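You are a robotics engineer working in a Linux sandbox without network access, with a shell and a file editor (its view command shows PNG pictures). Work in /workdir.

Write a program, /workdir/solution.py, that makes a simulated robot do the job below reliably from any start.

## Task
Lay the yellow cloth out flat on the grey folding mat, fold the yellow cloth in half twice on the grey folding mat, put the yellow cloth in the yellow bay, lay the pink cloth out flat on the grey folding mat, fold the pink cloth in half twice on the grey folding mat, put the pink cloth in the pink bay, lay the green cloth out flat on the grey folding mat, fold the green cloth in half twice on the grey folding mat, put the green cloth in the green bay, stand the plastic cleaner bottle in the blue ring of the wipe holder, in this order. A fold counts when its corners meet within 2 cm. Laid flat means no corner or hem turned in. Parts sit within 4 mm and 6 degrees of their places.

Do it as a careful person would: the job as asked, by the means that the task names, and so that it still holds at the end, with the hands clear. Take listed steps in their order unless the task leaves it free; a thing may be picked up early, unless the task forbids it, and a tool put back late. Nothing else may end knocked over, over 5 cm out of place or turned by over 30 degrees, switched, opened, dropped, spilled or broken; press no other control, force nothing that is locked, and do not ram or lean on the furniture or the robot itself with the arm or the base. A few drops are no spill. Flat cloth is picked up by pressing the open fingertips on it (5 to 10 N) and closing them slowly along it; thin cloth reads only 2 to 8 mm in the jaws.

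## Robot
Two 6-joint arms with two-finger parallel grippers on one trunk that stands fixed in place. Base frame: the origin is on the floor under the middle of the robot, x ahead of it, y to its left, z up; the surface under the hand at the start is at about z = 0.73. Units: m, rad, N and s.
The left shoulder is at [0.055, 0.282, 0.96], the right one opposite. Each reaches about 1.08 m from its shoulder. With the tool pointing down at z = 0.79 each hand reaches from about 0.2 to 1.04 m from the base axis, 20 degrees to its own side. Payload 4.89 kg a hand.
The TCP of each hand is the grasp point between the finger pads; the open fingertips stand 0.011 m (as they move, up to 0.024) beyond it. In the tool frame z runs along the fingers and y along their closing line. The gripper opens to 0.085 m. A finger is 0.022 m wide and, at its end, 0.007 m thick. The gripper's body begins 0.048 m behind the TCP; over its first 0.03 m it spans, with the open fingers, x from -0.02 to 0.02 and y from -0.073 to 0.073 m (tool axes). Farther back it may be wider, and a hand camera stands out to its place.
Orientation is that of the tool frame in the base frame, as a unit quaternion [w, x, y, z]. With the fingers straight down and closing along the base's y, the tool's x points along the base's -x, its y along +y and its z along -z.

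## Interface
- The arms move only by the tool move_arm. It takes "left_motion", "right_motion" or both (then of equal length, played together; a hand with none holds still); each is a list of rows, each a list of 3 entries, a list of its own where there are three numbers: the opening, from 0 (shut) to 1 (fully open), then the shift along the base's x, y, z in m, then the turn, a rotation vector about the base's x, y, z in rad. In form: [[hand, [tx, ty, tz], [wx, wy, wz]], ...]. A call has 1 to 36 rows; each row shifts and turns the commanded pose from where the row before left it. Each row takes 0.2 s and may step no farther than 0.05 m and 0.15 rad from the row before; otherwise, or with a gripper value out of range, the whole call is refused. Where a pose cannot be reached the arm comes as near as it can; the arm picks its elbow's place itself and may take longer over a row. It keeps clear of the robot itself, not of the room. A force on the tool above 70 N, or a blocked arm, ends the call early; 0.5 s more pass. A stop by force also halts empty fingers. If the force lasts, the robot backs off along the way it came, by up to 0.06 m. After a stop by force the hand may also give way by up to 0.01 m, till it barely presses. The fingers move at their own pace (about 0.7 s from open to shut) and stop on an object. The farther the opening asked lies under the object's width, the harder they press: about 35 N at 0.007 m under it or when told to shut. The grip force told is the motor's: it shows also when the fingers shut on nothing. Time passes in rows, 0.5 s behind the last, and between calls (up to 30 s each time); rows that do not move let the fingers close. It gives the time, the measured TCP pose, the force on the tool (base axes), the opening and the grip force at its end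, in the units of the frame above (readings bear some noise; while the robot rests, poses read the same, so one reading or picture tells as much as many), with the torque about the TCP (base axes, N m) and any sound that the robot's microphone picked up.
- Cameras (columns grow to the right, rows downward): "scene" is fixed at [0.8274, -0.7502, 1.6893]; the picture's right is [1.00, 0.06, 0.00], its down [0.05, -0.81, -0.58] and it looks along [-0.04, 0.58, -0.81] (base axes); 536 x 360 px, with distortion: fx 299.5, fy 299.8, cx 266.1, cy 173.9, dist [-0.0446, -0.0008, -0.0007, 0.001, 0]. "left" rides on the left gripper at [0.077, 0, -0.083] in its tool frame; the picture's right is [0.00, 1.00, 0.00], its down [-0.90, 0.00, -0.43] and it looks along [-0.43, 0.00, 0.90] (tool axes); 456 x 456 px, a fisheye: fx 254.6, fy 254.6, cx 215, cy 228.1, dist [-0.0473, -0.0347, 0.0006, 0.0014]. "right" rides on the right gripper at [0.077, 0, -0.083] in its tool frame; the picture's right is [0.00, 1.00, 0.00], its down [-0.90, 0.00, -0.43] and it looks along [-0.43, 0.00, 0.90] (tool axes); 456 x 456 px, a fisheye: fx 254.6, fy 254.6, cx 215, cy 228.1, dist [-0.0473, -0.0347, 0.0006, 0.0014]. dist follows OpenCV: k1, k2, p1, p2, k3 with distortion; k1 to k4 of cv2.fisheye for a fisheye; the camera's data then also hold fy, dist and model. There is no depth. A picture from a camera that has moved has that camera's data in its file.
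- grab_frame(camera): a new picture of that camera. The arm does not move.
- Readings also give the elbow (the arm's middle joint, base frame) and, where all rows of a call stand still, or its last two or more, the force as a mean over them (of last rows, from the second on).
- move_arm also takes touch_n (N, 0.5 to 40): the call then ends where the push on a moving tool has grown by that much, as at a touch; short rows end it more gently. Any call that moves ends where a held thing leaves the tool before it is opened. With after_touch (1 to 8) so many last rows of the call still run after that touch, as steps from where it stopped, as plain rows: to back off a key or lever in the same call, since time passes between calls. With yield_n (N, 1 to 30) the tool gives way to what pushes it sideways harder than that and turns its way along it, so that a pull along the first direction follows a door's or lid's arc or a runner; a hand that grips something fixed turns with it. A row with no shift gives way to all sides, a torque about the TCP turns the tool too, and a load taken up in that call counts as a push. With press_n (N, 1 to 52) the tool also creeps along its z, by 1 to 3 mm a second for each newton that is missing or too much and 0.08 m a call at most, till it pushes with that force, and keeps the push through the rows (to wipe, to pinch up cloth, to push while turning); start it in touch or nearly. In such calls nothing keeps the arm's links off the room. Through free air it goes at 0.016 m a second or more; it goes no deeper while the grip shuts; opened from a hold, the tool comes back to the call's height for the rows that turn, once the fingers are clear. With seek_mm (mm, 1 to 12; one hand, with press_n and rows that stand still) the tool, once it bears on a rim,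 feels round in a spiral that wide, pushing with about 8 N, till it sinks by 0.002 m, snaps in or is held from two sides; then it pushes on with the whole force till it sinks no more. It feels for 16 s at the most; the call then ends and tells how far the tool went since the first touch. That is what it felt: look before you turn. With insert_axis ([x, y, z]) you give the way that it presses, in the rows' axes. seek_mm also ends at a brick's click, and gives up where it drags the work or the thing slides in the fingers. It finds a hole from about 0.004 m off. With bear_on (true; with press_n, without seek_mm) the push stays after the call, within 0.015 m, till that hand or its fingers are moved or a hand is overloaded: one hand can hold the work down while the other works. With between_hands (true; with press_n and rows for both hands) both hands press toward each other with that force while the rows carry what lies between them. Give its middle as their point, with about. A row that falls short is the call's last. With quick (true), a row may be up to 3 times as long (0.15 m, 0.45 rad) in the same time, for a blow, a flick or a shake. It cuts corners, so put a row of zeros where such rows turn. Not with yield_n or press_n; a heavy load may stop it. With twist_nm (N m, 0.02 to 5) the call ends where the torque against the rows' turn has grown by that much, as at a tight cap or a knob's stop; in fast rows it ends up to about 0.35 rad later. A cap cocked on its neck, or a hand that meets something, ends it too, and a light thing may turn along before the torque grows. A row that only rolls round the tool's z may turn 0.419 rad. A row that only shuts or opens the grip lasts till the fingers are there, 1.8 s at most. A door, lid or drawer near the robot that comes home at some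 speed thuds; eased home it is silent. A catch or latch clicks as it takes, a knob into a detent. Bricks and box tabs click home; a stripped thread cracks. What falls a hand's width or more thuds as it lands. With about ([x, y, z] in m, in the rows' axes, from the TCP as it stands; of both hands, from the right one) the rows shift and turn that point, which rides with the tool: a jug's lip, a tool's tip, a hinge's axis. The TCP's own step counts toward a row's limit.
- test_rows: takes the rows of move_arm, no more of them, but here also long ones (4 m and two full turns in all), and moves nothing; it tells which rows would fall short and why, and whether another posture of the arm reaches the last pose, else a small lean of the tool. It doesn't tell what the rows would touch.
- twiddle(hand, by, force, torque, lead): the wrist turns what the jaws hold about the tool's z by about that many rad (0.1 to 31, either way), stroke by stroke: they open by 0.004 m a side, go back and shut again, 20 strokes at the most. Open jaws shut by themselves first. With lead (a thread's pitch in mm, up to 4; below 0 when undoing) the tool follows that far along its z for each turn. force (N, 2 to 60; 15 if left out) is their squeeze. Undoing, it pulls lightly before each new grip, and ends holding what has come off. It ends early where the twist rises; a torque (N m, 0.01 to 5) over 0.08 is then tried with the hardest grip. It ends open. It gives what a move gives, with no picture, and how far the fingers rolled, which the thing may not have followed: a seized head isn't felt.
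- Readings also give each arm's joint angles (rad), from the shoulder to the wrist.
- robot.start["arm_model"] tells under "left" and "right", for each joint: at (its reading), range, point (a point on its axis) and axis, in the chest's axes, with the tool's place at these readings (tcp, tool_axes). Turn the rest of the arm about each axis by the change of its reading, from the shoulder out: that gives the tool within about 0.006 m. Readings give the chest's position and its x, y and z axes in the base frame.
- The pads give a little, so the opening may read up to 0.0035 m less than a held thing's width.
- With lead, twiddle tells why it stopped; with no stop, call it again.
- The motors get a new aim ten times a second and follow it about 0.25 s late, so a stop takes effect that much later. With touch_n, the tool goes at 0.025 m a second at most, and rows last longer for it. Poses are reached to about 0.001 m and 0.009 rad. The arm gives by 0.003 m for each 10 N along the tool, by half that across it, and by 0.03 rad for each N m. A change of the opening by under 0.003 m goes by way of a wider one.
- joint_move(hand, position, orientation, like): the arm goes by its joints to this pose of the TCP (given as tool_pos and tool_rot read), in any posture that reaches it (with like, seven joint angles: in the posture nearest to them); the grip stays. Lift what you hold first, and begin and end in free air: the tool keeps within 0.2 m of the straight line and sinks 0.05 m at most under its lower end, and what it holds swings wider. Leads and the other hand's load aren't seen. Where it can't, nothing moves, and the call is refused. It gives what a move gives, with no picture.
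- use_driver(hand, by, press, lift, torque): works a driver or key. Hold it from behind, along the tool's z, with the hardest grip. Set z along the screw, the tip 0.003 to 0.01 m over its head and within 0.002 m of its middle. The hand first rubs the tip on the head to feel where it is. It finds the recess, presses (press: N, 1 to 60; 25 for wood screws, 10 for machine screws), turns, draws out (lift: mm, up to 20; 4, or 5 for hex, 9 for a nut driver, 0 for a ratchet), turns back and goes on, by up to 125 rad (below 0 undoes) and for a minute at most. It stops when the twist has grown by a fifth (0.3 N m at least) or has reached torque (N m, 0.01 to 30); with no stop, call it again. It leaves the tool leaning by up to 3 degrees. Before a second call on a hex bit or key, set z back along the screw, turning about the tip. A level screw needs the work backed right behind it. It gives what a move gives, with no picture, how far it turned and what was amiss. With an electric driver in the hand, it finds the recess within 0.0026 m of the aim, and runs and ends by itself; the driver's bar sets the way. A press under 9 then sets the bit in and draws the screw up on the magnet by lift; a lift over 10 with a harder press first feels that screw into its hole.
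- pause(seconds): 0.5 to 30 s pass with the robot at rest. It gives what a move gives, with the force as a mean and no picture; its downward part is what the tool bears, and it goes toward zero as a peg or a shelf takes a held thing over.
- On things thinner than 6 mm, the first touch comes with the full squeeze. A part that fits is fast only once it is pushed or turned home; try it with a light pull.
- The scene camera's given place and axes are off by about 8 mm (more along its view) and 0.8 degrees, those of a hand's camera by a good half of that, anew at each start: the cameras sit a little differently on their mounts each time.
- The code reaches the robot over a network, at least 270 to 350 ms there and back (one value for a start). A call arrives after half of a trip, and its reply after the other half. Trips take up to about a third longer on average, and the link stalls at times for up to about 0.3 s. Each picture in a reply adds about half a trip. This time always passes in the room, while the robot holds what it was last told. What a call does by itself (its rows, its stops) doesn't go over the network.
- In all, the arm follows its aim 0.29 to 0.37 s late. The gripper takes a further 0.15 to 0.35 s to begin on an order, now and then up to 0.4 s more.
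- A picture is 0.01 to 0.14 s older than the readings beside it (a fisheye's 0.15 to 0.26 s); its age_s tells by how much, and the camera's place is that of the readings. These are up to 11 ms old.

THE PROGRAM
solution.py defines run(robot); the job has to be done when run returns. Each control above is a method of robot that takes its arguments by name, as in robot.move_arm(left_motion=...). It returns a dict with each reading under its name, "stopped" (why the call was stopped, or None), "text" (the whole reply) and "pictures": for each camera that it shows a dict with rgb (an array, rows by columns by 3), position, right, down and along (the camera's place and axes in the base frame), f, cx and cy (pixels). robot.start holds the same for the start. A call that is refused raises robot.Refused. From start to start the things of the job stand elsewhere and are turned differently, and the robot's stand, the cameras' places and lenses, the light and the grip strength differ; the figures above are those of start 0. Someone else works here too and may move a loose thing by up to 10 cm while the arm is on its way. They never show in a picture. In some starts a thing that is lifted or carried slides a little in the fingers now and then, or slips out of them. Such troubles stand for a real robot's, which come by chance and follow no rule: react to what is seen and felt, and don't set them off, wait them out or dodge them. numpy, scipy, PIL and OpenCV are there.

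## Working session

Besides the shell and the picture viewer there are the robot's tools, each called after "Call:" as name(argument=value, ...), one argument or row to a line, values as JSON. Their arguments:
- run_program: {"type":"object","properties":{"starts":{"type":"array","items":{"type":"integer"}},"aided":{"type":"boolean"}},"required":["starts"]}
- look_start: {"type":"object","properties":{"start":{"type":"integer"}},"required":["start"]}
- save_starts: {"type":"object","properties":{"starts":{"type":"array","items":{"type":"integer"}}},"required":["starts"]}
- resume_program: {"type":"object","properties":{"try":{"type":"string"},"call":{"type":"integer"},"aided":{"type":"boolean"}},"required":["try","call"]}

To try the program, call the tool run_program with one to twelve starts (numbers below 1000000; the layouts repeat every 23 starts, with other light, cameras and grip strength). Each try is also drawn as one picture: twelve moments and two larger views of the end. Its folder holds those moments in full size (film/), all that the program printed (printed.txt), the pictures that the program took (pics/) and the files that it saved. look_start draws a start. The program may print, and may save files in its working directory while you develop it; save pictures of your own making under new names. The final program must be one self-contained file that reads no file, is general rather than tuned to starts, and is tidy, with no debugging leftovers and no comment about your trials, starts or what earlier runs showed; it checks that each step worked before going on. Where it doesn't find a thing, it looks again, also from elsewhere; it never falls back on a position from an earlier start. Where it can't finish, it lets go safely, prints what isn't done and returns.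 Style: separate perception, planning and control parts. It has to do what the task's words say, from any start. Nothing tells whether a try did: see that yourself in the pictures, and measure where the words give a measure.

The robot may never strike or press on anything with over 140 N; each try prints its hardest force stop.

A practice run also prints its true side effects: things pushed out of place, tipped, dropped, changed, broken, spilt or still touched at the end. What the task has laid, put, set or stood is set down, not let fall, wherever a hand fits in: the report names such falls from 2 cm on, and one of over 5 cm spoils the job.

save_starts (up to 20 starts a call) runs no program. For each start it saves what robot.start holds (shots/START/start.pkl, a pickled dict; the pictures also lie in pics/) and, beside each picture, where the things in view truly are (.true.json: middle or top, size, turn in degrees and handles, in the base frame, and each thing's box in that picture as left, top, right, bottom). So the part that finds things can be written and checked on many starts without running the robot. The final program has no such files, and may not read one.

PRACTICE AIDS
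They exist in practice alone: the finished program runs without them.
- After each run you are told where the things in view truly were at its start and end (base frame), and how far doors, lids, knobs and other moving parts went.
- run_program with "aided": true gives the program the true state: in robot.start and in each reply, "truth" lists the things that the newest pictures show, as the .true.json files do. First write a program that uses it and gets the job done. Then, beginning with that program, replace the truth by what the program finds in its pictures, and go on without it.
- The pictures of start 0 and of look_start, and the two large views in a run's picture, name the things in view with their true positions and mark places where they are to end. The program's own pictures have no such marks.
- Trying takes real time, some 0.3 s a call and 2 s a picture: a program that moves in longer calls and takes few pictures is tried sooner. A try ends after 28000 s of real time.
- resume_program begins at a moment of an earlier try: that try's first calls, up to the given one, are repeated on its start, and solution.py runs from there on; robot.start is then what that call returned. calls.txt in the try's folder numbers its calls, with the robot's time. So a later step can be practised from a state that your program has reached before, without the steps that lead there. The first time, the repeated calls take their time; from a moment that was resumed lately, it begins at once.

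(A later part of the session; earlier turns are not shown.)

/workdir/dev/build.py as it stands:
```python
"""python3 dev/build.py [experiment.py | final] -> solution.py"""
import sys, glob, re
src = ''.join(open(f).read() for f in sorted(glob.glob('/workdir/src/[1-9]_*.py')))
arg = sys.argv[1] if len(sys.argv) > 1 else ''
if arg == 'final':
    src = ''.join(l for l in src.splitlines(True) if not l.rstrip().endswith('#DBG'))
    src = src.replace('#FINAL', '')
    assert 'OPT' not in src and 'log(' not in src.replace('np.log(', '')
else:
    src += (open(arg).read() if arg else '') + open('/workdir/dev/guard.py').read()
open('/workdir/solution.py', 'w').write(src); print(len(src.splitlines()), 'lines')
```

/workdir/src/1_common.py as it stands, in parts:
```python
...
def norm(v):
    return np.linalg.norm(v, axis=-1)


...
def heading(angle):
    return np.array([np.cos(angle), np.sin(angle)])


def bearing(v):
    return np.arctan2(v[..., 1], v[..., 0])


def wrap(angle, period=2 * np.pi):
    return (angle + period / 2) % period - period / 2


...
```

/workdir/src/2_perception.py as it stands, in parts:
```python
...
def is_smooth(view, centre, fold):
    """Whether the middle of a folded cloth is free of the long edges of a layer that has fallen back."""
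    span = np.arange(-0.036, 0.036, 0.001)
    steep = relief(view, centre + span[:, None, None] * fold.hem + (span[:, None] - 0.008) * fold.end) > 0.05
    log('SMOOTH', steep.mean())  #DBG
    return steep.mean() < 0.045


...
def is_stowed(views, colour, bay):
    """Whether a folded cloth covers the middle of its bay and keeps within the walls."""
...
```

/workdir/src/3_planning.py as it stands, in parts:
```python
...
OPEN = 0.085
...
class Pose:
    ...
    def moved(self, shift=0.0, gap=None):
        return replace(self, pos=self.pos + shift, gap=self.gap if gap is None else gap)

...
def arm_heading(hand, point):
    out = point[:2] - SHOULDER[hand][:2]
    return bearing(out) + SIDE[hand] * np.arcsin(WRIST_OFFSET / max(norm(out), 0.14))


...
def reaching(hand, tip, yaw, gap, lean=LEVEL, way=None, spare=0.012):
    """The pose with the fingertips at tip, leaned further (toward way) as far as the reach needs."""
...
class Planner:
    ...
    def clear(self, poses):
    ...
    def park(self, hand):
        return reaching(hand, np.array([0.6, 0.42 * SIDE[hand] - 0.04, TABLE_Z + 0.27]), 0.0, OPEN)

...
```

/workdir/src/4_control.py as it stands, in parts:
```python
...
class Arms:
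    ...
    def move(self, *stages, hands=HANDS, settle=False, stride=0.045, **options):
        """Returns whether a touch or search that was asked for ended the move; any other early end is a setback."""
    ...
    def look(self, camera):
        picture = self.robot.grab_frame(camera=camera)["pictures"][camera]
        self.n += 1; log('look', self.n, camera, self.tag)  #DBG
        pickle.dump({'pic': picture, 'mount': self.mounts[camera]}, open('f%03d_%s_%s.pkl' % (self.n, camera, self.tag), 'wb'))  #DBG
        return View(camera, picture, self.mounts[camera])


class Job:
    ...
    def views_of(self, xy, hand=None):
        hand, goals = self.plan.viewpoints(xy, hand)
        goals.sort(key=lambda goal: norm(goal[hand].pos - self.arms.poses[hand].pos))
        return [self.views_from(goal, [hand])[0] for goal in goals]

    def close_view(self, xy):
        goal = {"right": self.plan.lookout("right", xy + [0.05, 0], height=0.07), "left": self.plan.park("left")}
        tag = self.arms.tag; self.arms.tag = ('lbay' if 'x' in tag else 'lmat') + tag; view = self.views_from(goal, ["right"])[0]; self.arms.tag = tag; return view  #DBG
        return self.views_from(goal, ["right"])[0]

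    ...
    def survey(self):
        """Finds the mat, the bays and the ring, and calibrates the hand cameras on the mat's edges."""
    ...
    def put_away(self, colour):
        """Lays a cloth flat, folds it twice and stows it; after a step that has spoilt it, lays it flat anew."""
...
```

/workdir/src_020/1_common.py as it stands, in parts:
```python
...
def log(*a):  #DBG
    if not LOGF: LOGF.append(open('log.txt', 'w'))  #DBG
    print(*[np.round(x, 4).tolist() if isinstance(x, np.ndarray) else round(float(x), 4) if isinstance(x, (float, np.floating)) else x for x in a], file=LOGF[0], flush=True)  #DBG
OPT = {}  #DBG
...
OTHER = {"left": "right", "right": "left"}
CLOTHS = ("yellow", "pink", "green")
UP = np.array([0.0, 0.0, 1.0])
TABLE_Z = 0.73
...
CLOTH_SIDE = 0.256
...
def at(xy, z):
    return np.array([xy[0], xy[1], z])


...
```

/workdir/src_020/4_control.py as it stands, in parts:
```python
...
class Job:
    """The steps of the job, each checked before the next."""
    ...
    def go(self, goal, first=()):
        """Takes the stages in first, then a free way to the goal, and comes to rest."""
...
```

```bash
cd /workdir; cat src/3_planning.py | tail -c +29001
```

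```text
            hem, end = (turned(direction, bearing(way) - bearing(out)) for direction in (fold.hem, fold.end))
            found = self.carry(poses, {"right": grip}, bay.centre + (half - bite) * way + 0.007 * end, way, track, bay.z)
            if found:
                log('chosen', 'ST', {h: (np.round(g.xy, 3).tolist(), round(float(bearing(g.ridge)), 2)) for h, g in found.grips.items()})  #DBG
                return replace(found, after=Progress(fold=Fold(hem, end), stowed=True))
        return None

    def next_go(self, poses, cloth, progress, ends, bay):
        """What to do with a cloth next; ends tells how far its layers reach if it is folded twice."""
        if progress.folds == 0:
            return self.first_fold(poses, cloth)
        if progress.folds == 1:
            return self.second_fold(poses, cloth, progress.fold)
        if progress.folds == 2:
            lag = ends.max() - ends[-1]
            if lag > OPT.get('lag', 0.011) and len(progress.stroked) < 2:
                return self.even_up(poses, cloth, progress, ends[-1], lag)
            if np.ptp(ends) < 0.018:
                return self.stow(poses, cloth, progress.fold, bay)
        return self.flatten(poses, cloth, progress)

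    # ------------------------------------------------------------ the bottle

    def bottle_pose(self, foot, gap, lean):
        """The right hand round the body of an upright bottle whose foot is at this point."""
        yaw = arm_heading("right", foot) + 0.03
        return Pose(foot + BOTTLE_GRIP * UP, yaw, gap, lean * heading(yaw))

    def bottle_track(self, foot, ring):
        """Where the bottle's foot goes on its way over the ring: low round the holder, if that way is free."""
        ahead, over = heading(self.mat.yaw), at(ring.centre, ring.top + 0.018)
        beyond = max(bay.centre @ ahead + bay.side / 2 for bay in self.bays.values()) + HOLDER_WALL + BOTTLE_WIDTH / 2 + 0.014
        beside = ring.centre + 0.06 * unit(foot[:2] - ring.centre)
        low = [foot[:2], foot[:2] + max(beyond - foot[:2] @ ahead, 0) * ahead, beside + (beyond - beside @ ahead) * ahead]
        line = np.vstack([np.linspace(a, b, 12) for a, b in zip(low, low[1:])])
        if self.off_holder(line).min() < HOLDER_WALL + BOTTLE_WIDTH / 2 + 0.003:
            low = low[:1]
        return [at(xy, foot[2] + 0.008) for xy in low] + [at(low[-1], over[2]), over]

    def bottle_lean(self, foot):
        """The least lean with which the right hand reaches the bottle and can lift it, or None."""
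        for lean in np.arange(0.75, 1.2, 0.025):
            if all(spare_reach("right", self.bottle_pose(foot + rise * UP, OPEN, lean)) > 0.003 for rise in (0, 0.04)):
                return lean
        return None


@dataclass
class Option:
    """A way to take hold of a cloth: one grip to trail it by, or two to spread it by."""
    score: float
    grips: list
    span: float = 0.0       # up to which two hands may part
    square: bool = False    # whether the cloth will hang from two neighbouring corners at its full width
    kind: str = ''  #DBG


def stroking(stroke):
    """Letting go of a pleat while the fingers slide this far."""
    return [(LEVEL, 0.012), (0.4 * stroke, PINCH_GAP + 0.004), (stroke, PINCH_GAP + 0.004)]


def corner_grip(tip, facing):
    """A pleat along the line that halves a corner."""
    out = tip.outward
    return Grip(tip.xy - 0.021 * out, out, facing, -0.009 * out, parting=stroking(0.014 * out))


def hem_grip(xy, out, facing):
    """A pleat across a hem, just inside it."""
    return Grip(xy - 0.011 * out, out, facing, -0.008 * out, parting=stroking(0.008 * out))


def peg_grip(xy, front, aside):
    """A pleat along the front hem, right at its end: the cloth then hangs at its full width, as if pegged out."""
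    return Grip(xy - (PINCH_GAP / 2 + 0.012) * front - 0.011 * aside, aside, front, -0.005 * (front + aside),
                parting=stroking(0.045 * front + 0.003 * aside))


def edge_grip(xy, out, bite, layers, lean=LEVEL, **more):
    """A hold on all the layers at an edge; a pinch on their face would take only the top one.

    One finger keeps them still; the other, set lower, comes over the mat and pushes the edge up.
    """
    gap = bite + 0.007
    slope = (layers * CLOTH_THICKNESS + 0.0003) / (gap + 0.007)
    return Grip(xy + (gap / 2 - bite) * out, perp(out), inward=-0.003 * out, gap=gap, lean=lean - slope * out,
                drift=-gap / 2 * out, firm=True, **more)


def corner_beliefs(cloth, held):
    """Each tip with the belief (0..1) that it is one of the cloth's four corners."""
    def hung(points):
        """How far points lie from the line between the held ones."""
        line = np.linspace(held[0], held[-1], 20)
        return norm(points[..., None, :] - line).min(-1)

    for tip in cloth.tips:
        pleated = 0.45 * bell(tip.angle - 0.8, 0.35) * min(tip.straight / 0.025, 1)
        # Only a corner gets this far from the rest of the cloth, and a corner hangs lowest.
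        far_out = 0.7 * np.clip((norm(cloth.outline - tip.xy).max() / CLOTH_SIDE - 1.1) / 0.15, 0, 1)
        lowest = 0.45 * bell(hung(cloth.outline).max() - hung(tip.xy), 0.012) if held else 0.0
        belief = 1 - (1 - max(tip.cornerness, pleated, 0.04)) * (1 - max(far_out, lowest) * (tip.angle < 2.1))
        yield belief * (1.0 if cloth.room(tip.xy - 0.02 * tip.outward) > 0.04 else 0.1), tip


def front_of(cloth, a, b):
    """Across the line between two points, away from the cloth's middle."""
    normal = perp(unit(a - b))
    return normal * (1 if normal @ (a - cloth.centre) > 0 else -1)


def pair_option(cloth, a, b, belief):
    """Spreading the cloth by two tips, taken for the ends of one hem."""
    distance, along, front = norm(a.xy - b.xy), unit(a.xy - b.xy), front_of(cloth, a.xy, b.xy)
    border = cloth.border(a.xy, b.xy)
    bulge = (cloth.outline[border] - a.xy) @ front
    score = (belief * (0.25 + 0.75 * bell(max(bulge.max(), 0), 0.03)) * (0.4 + 0.6 * bell(distance - CLOTH_SIDE, 0.04))
             * (0.6 + 0.4 * np.mean(cloth.shade[border] < 0.12)))
    grips, pegs = [], 0
    for tip, aside in ((a, along), (b, -along)):
        hem, flank = sorted(tip.legs, key=lambda leg: leg @ aside)
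        if abs(tip.angle - np.pi / 2) < 0.35 and tip.straight > 0.02 and hem @ aside < -0.5 and flank @ front < 0:
            own_front = unit(-flank + np.sign(perp(hem) @ -flank) * perp(hem))
            grips.append(peg_grip(tip.xy, own_front, perp(own_front) * np.sign(perp(own_front) @ -hem)))
            pegs += 1
        else:
            grips.append(corner_grip(tip, turned(tip.outward, np.pi / 4 * np.sign(cross(aside, front)))))
    taut = distance > 0.98 * CLOTH_SIDE and np.abs(bulge).max() < 0.006
    deep = ((a.xy - cloth.outline) @ front).max() > 0.62 * CLOTH_SIDE
    return Option(score, grips, 0.0 if taut else 1.36 * CLOTH_SIDE, pegs == 2 and deep and cloth.area > 0.6 * CLOTH_SIDE ** 2,
                  kind='P%d_' % pegs,  #DBG
                  )


def kite_options(cloth, head, tail, belief):
    """Spreading a drawn-out cloth by one end and by a hem near the other, which lets a free corner hang lowest."""
    for way in (1, -1):
        run = cloth.run(tail, way)
        length = norm(run[-1] - run[0])
        if length > 0.045:
            i = max(min(len(run) - 24, 150), 35)
            out = -way * perp(unit(run[min(i + 9, len(run) - 1)] - run[i - 9]))
            along = unit(head.xy - run[i])
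            front = perp(along) * np.sign(perp(along) @ out)
            yield Option(0.5 * belief * (0.4 + 0.6 * bell(tail.angle - np.pi / 2, 0.4)) * min(0.3 + length / 0.14, 1.2),
                         [corner_grip(head, front), hem_grip(run[i], out, front)], 1.36 * CLOTH_SIDE,
                         kind='K',  #DBG
                         )


def flattening_options(cloth, held, fold):
    cover = cloth.area / CLOTH_SIDE ** 2
    crumpled = np.clip((0.7 - cover) / 0.2, 0.1, 1)
    corners = list(corner_beliefs(cloth, held))
    if fold and cover < 0.62 and cloth.quad.stray < 0.03:
        # The ends of a crease look like corners, but aren't.
        corners = [(belief if unit(tip.xy - cloth.centre) @ fold.loose > 0.25 else 0.02 * belief, tip) for belief, tip in corners]
    for belief, tip in corners:
        again = any(norm(tip.xy - xy) < 0.05 for xy in held)
        yield Option((0.02 + 0.13 * belief) * crumpled * (0.3 if again else 1), [corner_grip(tip, -tip.outward)],
                     kind='T',  #DBG
                     )
    for angle in (0.0, np.pi / 2, 0.8, -0.8):
        yield Option(0.002, [Grip(cloth.centre, heading(angle), heading(angle), 0.01 * heading(angle))],
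                     kind='C',  #DBG
                     )
    for (belief_a, a), (belief_b, b) in combinations(corners, 2):
        distance, belief = norm(a.xy - b.xy) / CLOTH_SIDE, np.sqrt(belief_a * belief_b)
        if 0.72 < distance < 1.1:
            fresh = sum(all(norm(tip.xy - xy) > 0.06 for xy in held) for tip in (a, b))
            yield pair_option(cloth, a, b, belief * (0.6 + cover) * (0.3, 0.75, 1.0)[fresh])
        elif distance > 1.12:
            yield from kite_options(cloth, a, b, belief * crumpled)
            yield from kite_options(cloth, b, a, belief * crumpled)
        # Held by a corner and by any far point, the cloth lets a neighbour of that corner hang lowest.
        if distance > 0.55 and not all(any(norm(tip.xy - xy) < 0.05 for xy in held) for tip in (a, b)):
            front = front_of(cloth, a.xy, b.xy)
            yield Option((0.17 * max(belief_a, belief_b) + 0.1 * belief) * min(distance + 0.1, 1) * crumpled,
                         [corner_grip(a, front), corner_grip(b, front)], 1.36 * CLOTH_SIDE,
                         kind='S',  #DBG
                         )
```

```bash
cd /workdir; cat dev/mock.py; cat dev/guard.py; cat dev/tl.py; cat dev/fo.py; cat dev/em.py; cat dev/acts.py
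```

```text
"""Kinematic stand-in for the robot: checks row limits and reach, draws a flat world. For smoke tests only."""
import sys, os, pickle, json, runpy, tempfile, shutil
import numpy as np, cv2
from scipy.spatial.transform import Rotation as R
B=runpy.run_path('/workdir/dev/base.py')
class Refused(Exception): pass
COL={'pink':(190,100,130),'green':(60,140,80),'yellow':(190,160,40)}
sq=lambda c,h:np.array(c)+np.array(h)*np.array([[1,1],[1,-1],[-1,-1],[-1,1]])
BAY={'yellow':[0.903,-0.335],'pink':[0.725,-0.335],'green':[0.725,-0.513]}
PILE={'yellow':[0.74,0.22],'pink':[0.97,0.2],'green':[0.814,0.395]}
KITE=np.array([[0.745,-0.2],[0.82,0.06],[0.75,0.14],[0.68,0.07]])
def rot(P,a):
    c=P.mean(0); return c+(P-c)@np.array([[np.cos(a),np.sin(a)],[-np.sin(a),np.cos(a)]])
SEQ=[None,KITE,np.array([[0.88,-0.18],[0.85,0.06],[0.72,0.12],[0.63,-0.1]]),sq([0.687,-0.055],[0.098,0.128]),sq([0.785,-0.055],0.128),rot(sq([0.79,-0.055],[0.065,0.128]),1.02),rot(sq([0.8445,-0.0885],0.065),1.02),"bay"]
class Mock:
    Refused=Refused
    def __init__(s,k=0):
        s.start=pickle.load(open(f'/workdir/shots/{k}/start.pkl','rb'))
        T={t['name']:t for t in json.load(open(f'/workdir/shots/{k}/pics/000_scene.true.json'))['things']}
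        s.bottle=np.array([*T['plastic cleaner bottle']['centre'][:2],0.73]); s.inhand=None
        s.p={h:np.array(s.start[h+'_tool_pos']) for h in B['HANDS']}
        s.R={h:R.from_quat(np.roll(s.start[h+'_tool_rot'],-1)) for h in B['HANDS']}
        s.g={h:1 for h in B['HANDS']}; s.t=0; s.stage={c:0 for c in COL}; s.held=None
        s.G=B['Grid']([0.9,0],np.array([0.5,0.8]),0.001); s.draw()
    def shape(s,c):
        P=SEQ[min(s.stage[c],7)]
        return np.array(PILE[c])+0.075*np.array([[1,0.1],[0,-1],[-1,0],[0.1,1]]) if P is None else sq(BAY[c],0.062) if isinstance(P,str) else P
    def cur(s): return next((c for c in ('yellow','pink','green') if s.stage[c]<7),'green')
    def draw(s):
        w=np.full(s.G.shape+(3,),85,np.uint8)
        def poly(P,c): cv2.fillPoly(w,[np.round(s.G.px(np.array(P))).astype(np.int32)],c)
        poly(sq([0.291,0],[0.3,0.8]),(110,105,95)); poly(sq([0.795,-0.055],0.165),(175,175,172)); poly(sq([0.814,-0.424],0.184),(200,200,200))
        for c,p in BAY.items(): poly(sq(p,0.083),COL[c]); poly(sq(p,0.068),(200,200,200))
        for c in COL: poly(s.shape(c),COL[c])
        s.w=w
    def reply(s,stopped=None,**kw):
        r=dict(stopped=stopped,text='',time_s=round(s.t,1),pictures={})
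        for h in s.p:
            r[h+'_tool_pos']=s.p[h].tolist(); r[h+'_tool_rot']=np.roll(s.R[h].as_quat(),1).tolist()
            r[h+'_ft_force']=r[h+'_mean force']=[0,0,6.0 if 'press_n' in kw else 0]; r[h+'_moment']=[0,0,0]
            r[h+'_finger_gap']=max(s.g[h]*0.085,0.049 if s.inhand is not None and h=='right' else 0.0038); r[h+'_finger_force']=30*(s.g[h]==0)
        return r
    def move_arm(s,left_motion=None,right_motion=None,**kw):
        M={h:m for h,m in (('left',left_motion),('right',right_motion)) if m is not None}
        assert len({len(m) for m in M.values()})==1
        json.dumps([M,kw]); n=len(next(iter(M.values()))); assert 1<=n<=36
        worst={h:1 for h in M}; near=1; stopped=None
        for i in range(n):
            for h,m in M.items():
                g,d,w=m[i]; assert 0<=g<=1 and np.linalg.norm(d)<=0.05 and np.linalg.norm(w)<=0.15,(m[i])
                if 'touch_n' in kw and len(M)==2: d=np.array(d)*0.2; stopped='as much as was asked'
                s.p[h]=s.p[h]+d; s.R[h]=R.from_rotvec(w)*s.R[h]
                if s.inhand is not None and h=='right':
                    s.bottle=s.p[h]+s.inhand
                    if s.bottle[2]<0.735 and 'touch_n' in kw: s.p[h][2]+=0.735-s.bottle[2]; s.bottle[2]=0.735; stopped='as much as was asked'
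                    if g>0.6: s.inhand=None
                elif h=='right' and g<0.55<s.g[h] and np.linalg.norm(s.p[h][:2]-s.bottle[:2])<0.02: s.inhand=s.bottle-s.p[h]
                elif g==0 and s.g[h]>0: s.held=s.cur()
                elif g>0 and s.g[h]==0 and s.held: s.stage[s.held]+=(s.stage[s.held]!=6 or s.p[h][1]<-0.23); s.held=None; s.draw()
                s.g[h]=g; worst[h]=min(worst[h],B['reach_margin'](h,s.p[h],s.R[h]))
            near=min(near,np.linalg.norm(s.p['left']-s.p['right']))
        s.t+=0.2*n+1.2
        if 'press_n' in kw and len(M)==2 and all(np.linalg.norm(np.sum([r[1] for r in m],0))>0.07 for m in M.values()):
            c=s.cur(); s.stage[c]+=1; s.draw()
        for h in M:
            if worst[h]<0.001: print('t',round(s.t,1),'REACH',h,round(worst[h],3),s.p[h].round(3))
        if near<0.14: print('t',round(s.t,1),'NEAR',near)
        return s.reply(stopped,**kw)
    def pause(s,seconds): s.t+=seconds; return s.reply()
    def grab_frame(s,camera):
        pic=dict(s.start['pictures'][camera]); s.t+=0.5
        if camera!='scene':
            T=s.R[camera]; pic['position']=s.p[camera]+T.apply([0.077,0,-0.083]); pic['right']=T.apply([0,1,0]); pic['down']=T.apply([-0.903,0,-0.4296]); pic['along']=T.apply([-0.4296,0,0.903])
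        v=B['View'](pic); H,W=pic['rgb'].shape[:2]
        m=s.G.px(v.on_plane(np.indices((H,W))[::-1].reshape(2,-1).T,0.733)).reshape(H,W,2).astype(np.float32)
        im=cv2.remap(s.w,m,None,cv2.INTER_LINEAR)
        def cyl(c,r,z0,z1,col):
            P=np.array([[c[0]+r*np.cos(a),c[1]+r*np.sin(a),z] for a in np.arange(0,6.3,0.2) for z in (z0,z1)])
            if (B['unit'](P[0]-v.place)@v.axes[2])>0.4: cv2.fillPoly(im,[cv2.convexHull(np.round(v.project(P)*8).astype(np.int32))],col,shift=3)
        cyl([0.903,-0.513],0.035,0.735,0.77,(25,85,150)); b=s.bottle; cyl(b,0.025,b[2],b[2]+0.1,(200,200,200)); cyl(b,0.0125,b[2]+0.11,b[2]+0.132,(200,50,15))
        pic['rgb']=im
        return dict(pictures={camera:pic},stopped=None,text='')
if __name__=='__main__':
    d='/tmp/mock'; shutil.rmtree(d,ignore_errors=True); os.makedirs(d); os.chdir(d)
    m=Mock(int(sys.argv[1]))
    runpy.run_path('/workdir/solution.py')['run'](m); print('t',round(m.t),m.stage,m.bottle.round(3))
    if os.path.exists('log.txt'):
        L=open('log.txt').read()
        if 'Traceback' in L: print(L[L.index('Traceback'):])
        print(''.join(l for l in L.splitlines(True) if 'SETBACK' in l),end='')

_run = run
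def run(robot):
    import traceback
    try: _run(robot)
    except Exception as e:
        log(traceback.format_exc()); print('EXC', repr(e)[:100])
import sys; A2=sys.argv; sys.argv=['x']
exec(open('/workdir/dev/fo.py').read().split("if __name__=='__main__':\n    run=ARG")[0])
LOG=[]
def log(*a): LOG.append(a)
def cloth_at(run,k,tag):
    F=[f for f in files(run,k,'*_'+tag) if 'scene' not in f][:2]; col={c[0]:c for c in CLOTHS}[tag[0]]
    return find_cloth([load(f) for f in F],col,Grid(np.array([0.8,-0.055]),0.25,0.001),0.733,dict(zip(CLOTHS,HOLD)))
run=A2[1]; R=list(folds(run)); ims=[];lab=[]; lo,hi=(int(A2[2]),int(A2[3])) if len(A2)>3 else (0,99)
for i,r in list(enumerate(R))[lo:hi]:
    k=r['k']; F=files(run,k,'*_lmat'+r['nxt'])
    if not F: continue
    pre,c=cloth_at(run,k,r['tag']),cloth_at(run,k,r['nxt']); cc,cr,side=frame(run,k,r['nxt']); end=-cr
    corner=pre.quad.corners[np.argmax(pre.quad.corners@(end+side))]
    fold=Fold(side,end,corner); v=load(F[0]); LOG.clear(); t=time.time(); ok=is_quartered(v,c,fold); t=time.time()-t
    D={a[0]:a[1:] for a in LOG}; print(i,k,r['tag'],r['mode'],ok,'ends',D.get('ENDS'),'smooth',np.round(D.get('SMOOTH',0),3),np.round(D['QUART'][:2],3),'%.2fs'%t)
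    S=320; half=0.085; im=canon(run,k,r['nxt'],'l',S,half); px=lambda p:(int(round(S/2-(p-cc)@side/half*S/2)),int(round(S/2+(p-cc)@end/half*S/2)))
    if 'ENDS' in D:
        for e,col in zip(D['ENDS'][0],((255,0,0),(0,255,255),(255,255,255))):
            p=corner+e/1000*end; cv2.line(im,px(p+0.012*side),px(p+0.002*side),col,1)
    ims.append(im); lab.append('%d %s %s %s %s'%(i,k,r['tag'],'ok' if ok else 'NO',' '.join('%s%s'%(a[0],b) for a,b in r['mode'].items() if a not in('peek','folds'))))
save(ims,6,lab)
"""python3 dev/fo.py RUN lo hi [S]: one row per fold_over: before, own camera at end of lay, top, corner, bay top, bay corner"""
import sys; ARG=sys.argv; sys.argv=['x']
src=open('/workdir/dev/sw.py').read().split("if __name__")[0]; exec(src)
def folds(run):
    for k in starts(run):
        T=logtext(run,k)
        for m in re.finditer(r'chosen FO (.*)',T):
            before=T[:m.start()]; tag=re.findall(r'SEE (\w+)',before)[-1]; mode=re.findall(r'MODE (\{.*\})',before)
            rest=T[m.end():]; e=re.search(r'FOLDS (\S+)|SETBACK.*',rest); seg=rest[:e.end()] if e else rest
            nxt=tag[0]+str(int(tag[1:])+1)
            st=re.search(r'chosen ST',rest[len(seg):len(seg)+900]); stg=[]
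            if st:
                r2=rest[len(seg):]; e2=re.search(r'STOWED.*|SETBACK.*',r2); s2=r2[:e2.end()] if e2 else r2
                stg=[round(1000*float(g),1) for g in re.findall(r"PINCH \{'right': (\S+)\}",s2)]; stg.append(e2.group(0) if e2 else '')
            yield dict(k=k,tag=tag,nxt=nxt,mode=eval(mode[-1]) if mode else {},pinch=[[round(1000*v,1) for v in eval(p).values()] for p in re.findall(r'PINCH (\{.*\})',seg)],
                       res=e.group(0) if e else '',see=(re.findall(r'SEE .*',seg) or [''])[0],quart=(re.findall(r'QUART.*',seg) or [''])[0],st=stg,pre=re.findall(r'SEE .*',before)[-1],head=m.group(1))
if __name__=='__main__':
    run=ARG[1]; R=list(folds(run))
    if len(ARG)==2:
        for i,r in enumerate(R):
            print(i,r['k'],r['tag'],r['mode'].get('bite'),r['mode'].get('arc'),r['pinch'],r['res'],r['st'])
            f=lambda s:' '.join('%s %s'%(n,np.round(1000*np.array(eval(v))).astype(int).tolist()) for n,v in re.findall(r'(sides|gaps) (\[.*?\])',s))
            print('      pre',f(r['pre']),'| post',f(r['see']),r['quart'])
    else:
        lo,hi=int(ARG[2]),int(ARG[3]); S=int(ARG[4]) if len(ARG)>4 else 300; ims=[];lab=[]
        for r in R[lo:hi]:
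            k,t,n=r['k'],r['tag'],r['nxt']
            ims+=[own(run,k,'left_e'+t,S,(45,110,385,450)) if 0 else canon(run,k,n,'l',S),canon(run,k,n,'k',S,0.045,(0.045,0.045)),canon(run,k,n+'x1','l',S),canon(run,k,n+'x1','k',S,0.045,(0.045,0.045))]
            lab+=['%s %s b%s a%s'%(k,t,r['mode'].get('bite'),r['mode'].get('arc')),r['res'],str(r['st'][:-1]),'']
        save(ims,8 if S<260 else 4,lab)
import sys; A2=sys.argv; sys.argv=['x']
exec(open('/workdir/dev/fo.py').read().split("if __name__=='__main__':\n    run=ARG")[0])
def raw(run,k,tag,half=0.085,step=0.0005):
    F=files(run,k,'*_l'+('bay' if 'x' in tag else 'mat')+tag); fr=frame(run,k,tag)
    if not F or fr is None: return None
    c,cr,side=fr; v=load(F[0]); u=np.arange(-half,half,step); xy=c-u[:,None,None]*cr-u[None,:,None]*side
    return cv2.remap(v.rgb,v.project(np.dstack([xy,np.full(xy.shape[:2],0.74)])).astype(np.float32),None,cv2.INTER_CUBIC)
def edges(im):
    L=np.log(im.astype(np.float32).sum(2)+10)
    g=cv2.GaussianBlur(L,(0,0),1.6); gx=cv2.Sobel(g,cv2.CV_32F,1,0,scale=1/8); gy=cv2.Sobel(g,cv2.CV_32F,0,1,scale=1/8)
    return np.hypot(gx,gy)*2      # per mm
if __name__=='__main__':
    run=A2[1]; R=list(folds(run)); ims=[];lab=[]; S=240
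    for i,r in enumerate(R):
        for t in ([r['nxt']] if A2[2]=='mat' else [r['nxt']+'x1']):
            im=raw(run,r['k'],t)
            if im is None: continue
            e=edges(im); ims+=[cv2.resize(sharp(im[...,::-1]),(S,S)),cv2.resize(cv2.applyColorMap(np.clip(e/0.15*255,0,255).astype(np.uint8),cv2.COLORMAP_TURBO),(S,S))]; lab+=['%d %s %s'%(i,r['k'],t),'']
    save(ims,8,lab)
"""python3 dev/acts.py RUN : the actions of each start, one line each"""
import sys,glob,re
for d in sorted(glob.glob(f'/workdir/runs/{sys.argv[1]}_start*'),key=lambda d:int(d.split('start')[-1])):
    out=[]
    for l in open(d+'/log.txt',errors='ignore'):
        if l.startswith('SEE'): tag=l.split()[1]
        if l.startswith('chosen'): out.append((tag+':' if not out or out[-1].startswith('ST') or l.split()[1] in ('F1','F2','ST') else '')+re.sub(r'[\d.]{4}$','',l.split()[1]).replace('_',''))
        if l.startswith('SETBACK'): out.append('X('+('slip' if 'left the' in l or 'slipped' in l else 'miss' if 'nothing' in l else l[8:48].strip())+')')
        if l.startswith('Traceback'): out.append('CRASH')
    print(d.split('start')[-1],' '.join(out))
```

```bash
cd /workdir; grep -n "def relief" src/2_perception.py; sed -n '/^def is_flat/,$p' src/2_perception.py
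```

```text
515:def relief(view, xy):
def is_flat(cloth):
    """Whether all four hems lie out straight at their full length."""
    quad = cloth.quad
    return (quad.sides.min() > CLOTH_SIDE - 0.012 and quad.sides.max() < 1.1 * CLOTH_SIDE and quad.skew < 0.08
            and quad.gaps.max() < 0.008 and quad.stray < 0.009 and not any(map(cloth.is_blunt, quad.corners)))


def find_flaw(cloth):
    """Where an outline falls most short of the whole square: by how much, at which point, and the normals there."""
    def square(x):
        return Square(x[:2], x[2], CLOTH_SIDE, MAT_Z)

    guess = [*cloth.quad.centre, bearing(cloth.quad.normals[0])]
    whole = square(least_squares(lambda x: square(x).outside(cloth.outline[::8]), guess, loss="cauchy", f_scale=0.0015).x)
    flaws = []
    for normal, share in product(whole.normals(), (*np.linspace(-0.7, 0.7, 9), 1.0)):
        xy = whole.centre + CLOTH_SIDE / 2 * (normal + share * perp(normal))
        depth = norm(cloth.outline - xy).min()
        if share == 1:
            flaws.append((max(depth, 0.011 * cloth.is_blunt(xy)), xy, [normal, perp(normal)]))
        else:
            flaws.append((depth, xy, [normal]))
    return max(flaws, key=lambda flaw: flaw[0])


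def is_halved(cloth):
    """Whether the outline is that of the cloth folded once, with its layers on each other."""
    quad = cloth.quad
    excess = np.roll(quad.sides, -quad.sides.argmin()) - CLOTH_SIDE / np.array([2, 1, 2, 1])
    return (np.abs(excess).max() < 0.014 and excess[::2].max() < 0.0095 and quad.skew < 0.15
            and quad.gaps.max() < 0.014 and quad.stray < 0.011)


def relief(view, xy):
    """How steeply the brightness of a close view changes at these points of a folded cloth."""
    level = cv2.GaussianBlur(np.log(view.rgb.sum(2, dtype=np.float32) + 10), (0, 0), 1.3)
    return sample(np.hypot(*np.gradient(level)), view.project(np.dstack([xy, np.full(xy.shape[:2], STACK_Z)])))


def is_smooth(view, centre, fold):
    """Whether the middle of a folded cloth is free of the long edges of a layer that has fallen back."""
    span = np.arange(-0.036, 0.036, 0.001)
    steep = relief(view, centre + span[:, None, None] * fold.hem + (span[:, None] - 0.008) * fold.end) > 0.05
    log('SMOOTH', steep.mean())  #DBG
    return steep.mean() < 0.045


def top_layer_end(view, cloth, fold):
    """How far toward the end of a folded cloth the corner of its top layer reaches.

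    The layer's edge is the path of steepest relief across the cloth; where none stands out, it is the outline.
    """
    hem, reach = cloth.reach(fold.hem), (cloth.outline @ fold.end).max() - np.arange(0, 0.05, 0.001)
    xy = (hem - np.arange(0.11, 0.003, -0.001))[:, None, None] * fold.hem + reach[:, None] * fold.end
    border = (cloth.outline * 1000).astype(np.float32)
    inside = np.array([[cv2.pointPolygonTest(border, point, True) > 2.5 for point in row] for row in (1000 * xy).tolist()])
    total = np.zeros(len(reach))
    for gain in np.sqrt(np.where(inside, relief(view, xy), 0.035)):
        total = gain + np.maximum(total, np.maximum(np.r_[total[1:], 0], np.r_[0, total[:-1]]) - 0.02)
    return min(reach[total.argmax()], reach[inside[-8:].any(0).argmax()] + 0.0025)


def layer_ends(view, cloth, fold):
    """How far toward the end of a folded cloth its bottom corners, its outermost one and its top one reach."""
    outermost = (cloth.outline[cloth.outline @ fold.hem > cloth.reach(fold.hem) - 0.018] @ fold.end).max()
    ends = np.array([min(fold.corner @ fold.end, outermost), outermost, top_layer_end(view, cloth, fold)])
    log('ENDS', np.round(1000 * (ends - fold.corner @ fold.end), 1))  #DBG
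    return ends


def is_quartered(cloth, fold):
    """Whether the outline is that of the cloth folded twice, with its hems on each other."""
    depth, width = (np.ptp(cloth.outline @ way) - CLOTH_SIDE / 2 for way in (fold.end, fold.hem))
    log('QUART', depth, width, cloth.quad.gaps, cloth.area / (CLOTH_SIDE / 2) ** 2, cloth.quad.skew)  #DBG
    return (-0.012 < depth < 0.016 and -0.008 < width < 0.015 and cloth.area > 0.88 * (CLOTH_SIDE / 2) ** 2
            and norm(cloth.border_point(fold.corner) - fold.corner) < 0.015)


def is_stowed(views, colour, bay):
    """Whether a folded cloth covers the middle of its bay and keeps within the walls."""
    grid = Grid(bay.centre, bay.side / 2 + 0.04, 0.001)
    masks = [colour_mask(balanced(grid.warp(view, bay.z + 0.004)), colour) for view in views]
    middle, within = np.zeros((2, *grid.shape), np.uint8)
    grid.fill(middle, bay, 1, -BAY_FRAME - 0.003)
    grid.fill(within, bay, 1, 0.004)
    covered, beyond = (masks[0] & masks[1] & middle).sum(), ((masks[0] & masks[1]) > within).sum()
    log('STOWED', covered * grid.step ** 2 / (CLOTH_SIDE / 2) ** 2, beyond * grid.step ** 2)  #DBG
    return covered * grid.step ** 2 > 0.86 * (CLOTH_SIDE / 2) ** 2 and beyond * grid.step ** 2 < 0.0002


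# ---------------------------------------------------------------- the holder and the bottle

def find_bay(view, colour):
    """The square that a frame of this colour marks on the holder's floor."""
    grid = Grid(TABLE_MIDDLE, TABLE_HALF, 0.0015)
    mask = colour_mask(balanced(grid.warp(view, HOLDER_FLOOR_Z)), colour)
    count, labels, boxes, _ = cv2.connectedComponentsWithStats(1 - mask, connectivity=4)
    for label in range(1, count):
        if 0.008 < boxes[label, cv2.CC_STAT_AREA] * grid.step ** 2 < 0.04:
            outline = outline_of((labels == label).astype(np.uint8), grid)
            quad = fit_quad(outline)
            if np.ptp(quad.sides) < 0.012 and quad.skew < 0.1 and quad.stray < 0.008:
                yaw = np.angle(np.exp(4j * bearing(quad.normals)).sum()) / 4
                return Square(quad.centre, yaw, quad.sides.mean() + 2 * BAY_FRAME, HOLDER_FLOOR_Z)
    return None


def coloured_blobs(view, colour):
    mask = colour_mask(balanced(view.rgb), colour)
    return [contour for contour in blobs(mask) if cv2.contourArea(contour) > 12]


@dataclass
class Ring:
    centre: np.ndarray
    radius: float           # outside
    top: float


def find_ring(views, near):
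    """Fits an upright cylinder to the blue patch near a point, as all the views show it."""
    borders = []
    for view in views:
        for contour in coloured_blobs(view, "blue"):
            pixels = contour[:, 0].astype(float)
            xy = view.on_plane(pixels, HOLDER_FLOOR_Z + 0.02)
            if 0.002 < abs(area_of(xy)) < 0.012 and norm(xy.mean(0) - near) < 0.3:
                borders.append((view, pixels + 0.5 * unit(pixels - pixels.mean(0)), xy.mean(0)))
                break
    if not borders:
        return None
    feet = np.vstack([view.on_plane(pixels, HOLDER_FLOOR_Z) for view, pixels, _ in borders])
    slopes = np.vstack([view.on_plane(pixels, HOLDER_FLOOR_Z + 1) for view, pixels, _ in borders]) - feet

    def misfit(x):
        rise = np.clip(((x[:2] - feet) * slopes).sum(1) / (slopes ** 2).sum(1), 0, x[3])
        return norm(feet + rise[:, None] * slopes - x[:2]) - x[2]

    fit = least_squares(misfit, [*borders[0][2], 0.035, 0.03], loss="soft_l1", f_scale=0.001)
    return Ring(fit.x[:2], fit.x[2], HOLDER_FLOOR_Z + fit.x[3]) if np.median(np.abs(fit.fun)) < 0.003 else None


def cap_sights(view):
    """The ray to each orange patch, and the angle that the patch spans."""
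    for contour in coloured_blobs(view, "orange")[:8]:
        moments = cv2.moments(contour)
        middle = np.array([moments["m10"], moments["m01"]]) / moments["m00"]
        yield view.rays(middle)[0], np.sqrt(moments["m00"] + len(contour) / 2) / view.focal[0]


def shows_cap(view, cap):
    """Whether the bottle's cap is still at this point."""
    distance = norm(cap - view.place)
    log('SHOWS', [(round(norm(view.place + distance * ray - cap), 4), round(width * distance, 4)) for ray, width in cap_sights(view)])  #DBG
    return any(norm(view.place + distance * ray - cap) < 0.01 and 0.018 < width * distance < 0.034
               for ray, width in cap_sights(view))


def find_cap(views):
    """The middle of the bottle's orange cap, from the two views that place it best."""
    sights = [(view, *sight) for view in views for sight in cap_sights(view)]
    best, least = None, np.inf
    for pair in combinations(sights, 2):
        (a, ray_a, _), (b, ray_b, _) = pair
        parallax = norm(np.cross(ray_a, ray_b))
        if a is b or parallax < 0.2:
            continue
        point, miss = triangulate([a.place, b.place], [ray_a, ray_b])
        widths = [width * (point - view.place) @ ray for view, ray, width in pair]
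        on_table = (np.abs(point[:2] - TABLE_MIDDLE) < TABLE_HALF).all() and -0.01 < point[2] - TABLE_Z < 0.22
        if on_table and miss < 0.015 and 0.016 < min(widths) and max(widths) < 0.04:
            doubt = (miss + 0.004 * sum(norm(point - view.place) for view in (a, b))) / parallax
            if doubt < least:
                best, least = point, doubt
    return best
```

```bash
cd /workdir
cat > dev/x21.py <<'E'

def kshot(job, xy, loose, kind):
    arms, plan, tag = job.arms, job.plan, job.arms.tag
    corner = xy + 0.09 * loose
    for hand, off in product(('right', 'left'), (0.0, 0.5, -0.5, 0.8, -0.8)):
        ahead = arm_heading(hand, corner); yaw = ahead + wrap(bearing(-loose) + off - ahead)
        pose = reaching(hand, at(corner + 0.032 * heading(yaw), TABLE_Z + 0.046), yaw, OPEN, 0.35 * heading(yaw))
        if plan.clear({hand: pose}) and norm(pose.lean - 0.35 * heading(yaw)) < 0.1:
            arms.tag = 'k' + kind + tag
            try:
                job.go({hand: pose.moved(0.04 * UP), OTHER[hand]: plan.park(OTHER[hand])})
                arms.move({hand: pose}, hands=[hand], settle=True); arms.look(hand)
                arms.move({hand: pose.moved(0.06 * UP)}, hands=[hand])
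            except Setback: log('no view k')
            break
    arms.tag = tag

_in_bay = Job.is_in_bay
def in_bay(self, colour, fold):
    bay = self.plan.bays[colour]
    self.arms.tag += 'x1'
    log('LOOSE', self.arms.tag, -fold.end, fold.loose, bay.centre)
    a = is_stowed(self.views_of(bay.centre), colour, bay); b = is_smooth(self.close_view(bay.centre), bay.centre, fold)
    log('INBAY', a, b); kshot(self, bay.centre, fold.loose, 'bay')
    return True
Job.is_in_bay = in_bay
_inspect = Job.inspect
def inspect(self, cloth, progress):
    log('QUAD', self.arms.tag, cloth.quad.corners)
    if progress.folds == 2:
        fold = progress.fold
        log('LOOSE', self.arms.tag, -fold.end, fold.loose, cloth.quad.centre); log('CORNER', self.arms.tag, fold.corner)
        n = self.arms.n
    found = _inspect(self, cloth, progress)
    if progress.folds == 2:
        if self.arms.n == n: self.close_view(cloth.centre)
        kshot(self, cloth.quad.centre, fold.loose, 'mat')
    return found
Job.inspect = inspect

def run(robot):
    k = int(round(robot.start['pictures']['scene']['f'] * 100))
    rng = np.random.default_rng(k + 3); t0 = time.time(); order = []
    def cap(job, cloth, progress):
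        late = time.time() - t0
        if (late > 2700 and progress.folds is None and cloth.area < 0.6 * CLOTH_SIDE ** 2) or (late > 3000 and progress.folds is None): raise KeyboardInterrupt
        if progress.folds == 1:
            if not order: order.extend(rng.permutation(4))
            j = order.pop(); OPT.update(drag=(0, 0.01)[j % 2], force=(5.0, 9.0)[j // 2])
        log('MODE', {k: v for k, v in OPT.items() if not callable(v)})
    OPT.update(cap=cap, lag=0.007)
    job = Job(robot)
    try:
        job.survey()
        mock = type(robot).__name__ == 'Mock'
        for n in range(3): job.put_away(CLOTHS[(k * (not mock) + n) % 3])
    except KeyboardInterrupt: print('time cap')
    except Setback as s: print(s)
E
python3 dev/build.py dev/x21.py; (timeout 250 python3 dev/mock.py 0 | grep -v NEAR | tail -20); grep -E "chosen|FOLDS|ENDS|QUART|SMOOTH|INBAY|STOWED|SETBACK" /tmp/mock/log.txt | head -60
```

```text
1990 lines
t 332.5 REACH left -0.008 [ 0.91  -0.064  0.767]
t 338.5 REACH left -0.004 [0.805 0.055 0.978]
t 586 {'pink': np.int64(7), 'green': np.int64(7), 'yellow': np.int64(7)} [ 1.09 -0.19  0.73]
FOLDS None
chosen T0.15 {'left': ([0.748, 0.275], 1.54)}
FOLDS None
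chosen K0.44 {'left': ([0.795, 0.072], 0.74), 'right': ([0.745, -0.176], -1.58)}
FOLDS None
chosen P2_D1.14 {'left': ([0.744, 0.098], 1.15), 'right': ([0.662, -0.101], -1.91)}
FOLDS None
chosen TOW {'left': ([0.775, 0.062], -3.14), 'right': ([0.775, -0.172], -3.14)}
FOLDS 0
chosen F1 {'left': ([0.783, 0.059], 1.57), 'right': ([0.783, -0.169], 1.57)}
FOLDS 1
chosen FO {'left': ([0.72, 0.045], -2.12), 'right': ([0.667, -0.041], -2.12)} 0.0 [0.8507, -0.5256]
QUART 0.0032 0.003 [0.0013, 0.0018, 0.0014, 0.0016] 1.0365 0.002
SMOOTH 0.0
ENDS [0.0, 5.6, 2.6]
FOLDS 2
chosen ST {'right': ([0.861, -0.157], 0.23)}
STOWED 0.8935 0.0
SMOOTH 0.0
INBAY True True
FOLDS None
chosen T0.15 {'left': ([1.024, 0.207], 0.03)}
FOLDS None
chosen K0.44 {'left': ([0.794, 0.073], 0.72), 'right': ([0.745, -0.181], -1.59)}
FOLDS None
chosen P2_D1.14 {'left': ([0.744, 0.098], 1.15), 'right': ([0.662, -0.1], -1.91)}
FOLDS None
chosen TOW {'left': ([0.775, 0.062], -3.14), 'right': ([0.775, -0.172], -3.14)}
FOLDS 0
chosen F1 {'left': ([0.783, 0.059], 1.57), 'right': ([0.783, -0.169], 1.57)}
FOLDS 1
chosen FO {'left': ([0.72, 0.045], -2.12), 'right': ([0.667, -0.041], -2.12)} 0.0 [0.8506, -0.5258]
QUART 0.0031 0.003 [0.0013, 0.0013, 0.0015, 0.0017] 1.0352 0.0017
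SMOOTH 0.0
ENDS [0.0, 5.6, 2.6]
FOLDS 2
chosen ST {'right': ([0.861, -0.158], 0.24)}
STOWED 0.9 0.0
SMOOTH 0.0
INBAY True True
FOLDS None
chosen T0.15 {'left': ([0.814, 0.34], -1.56)}
FOLDS None
chosen K0.44 {'left': ([0.794, 0.073], 0.72), 'right': ([0.745, -0.181], -1.58)}
FOLDS None
chosen P2_D1.14 {'left': ([0.744, 0.098], 1.15), 'right': ([0.662, -0.101], -1.91)}
FOLDS None
chosen TOW {'left': ([0.775, 0.062], -3.14), 'right': ([0.775, -0.172], -3.14)}
FOLDS 0
chosen F1 {'left': ([0.783, 0.059], 1.57), 'right': ([0.783, -0.169], 1.57)}
FOLDS 1
chosen FO {'left': ([0.72, 0.045], -2.12), 'right': ([0.667, -0.041], -2.12)} 0.0 [0.8506, -0.5258]
QUART 0.0031 0.003 [0.0013, 0.0012, 0.0015, 0.0017] 1.0352 0.0016
SMOOTH 0.0
ENDS [0.0, 5.5, 2.6]
FOLDS 2
chosen ST {'right': ([0.861, -0.158], 0.24)}
STOWED 0.8985 0.0
SMOOTH 0.0
INBAY True True
```

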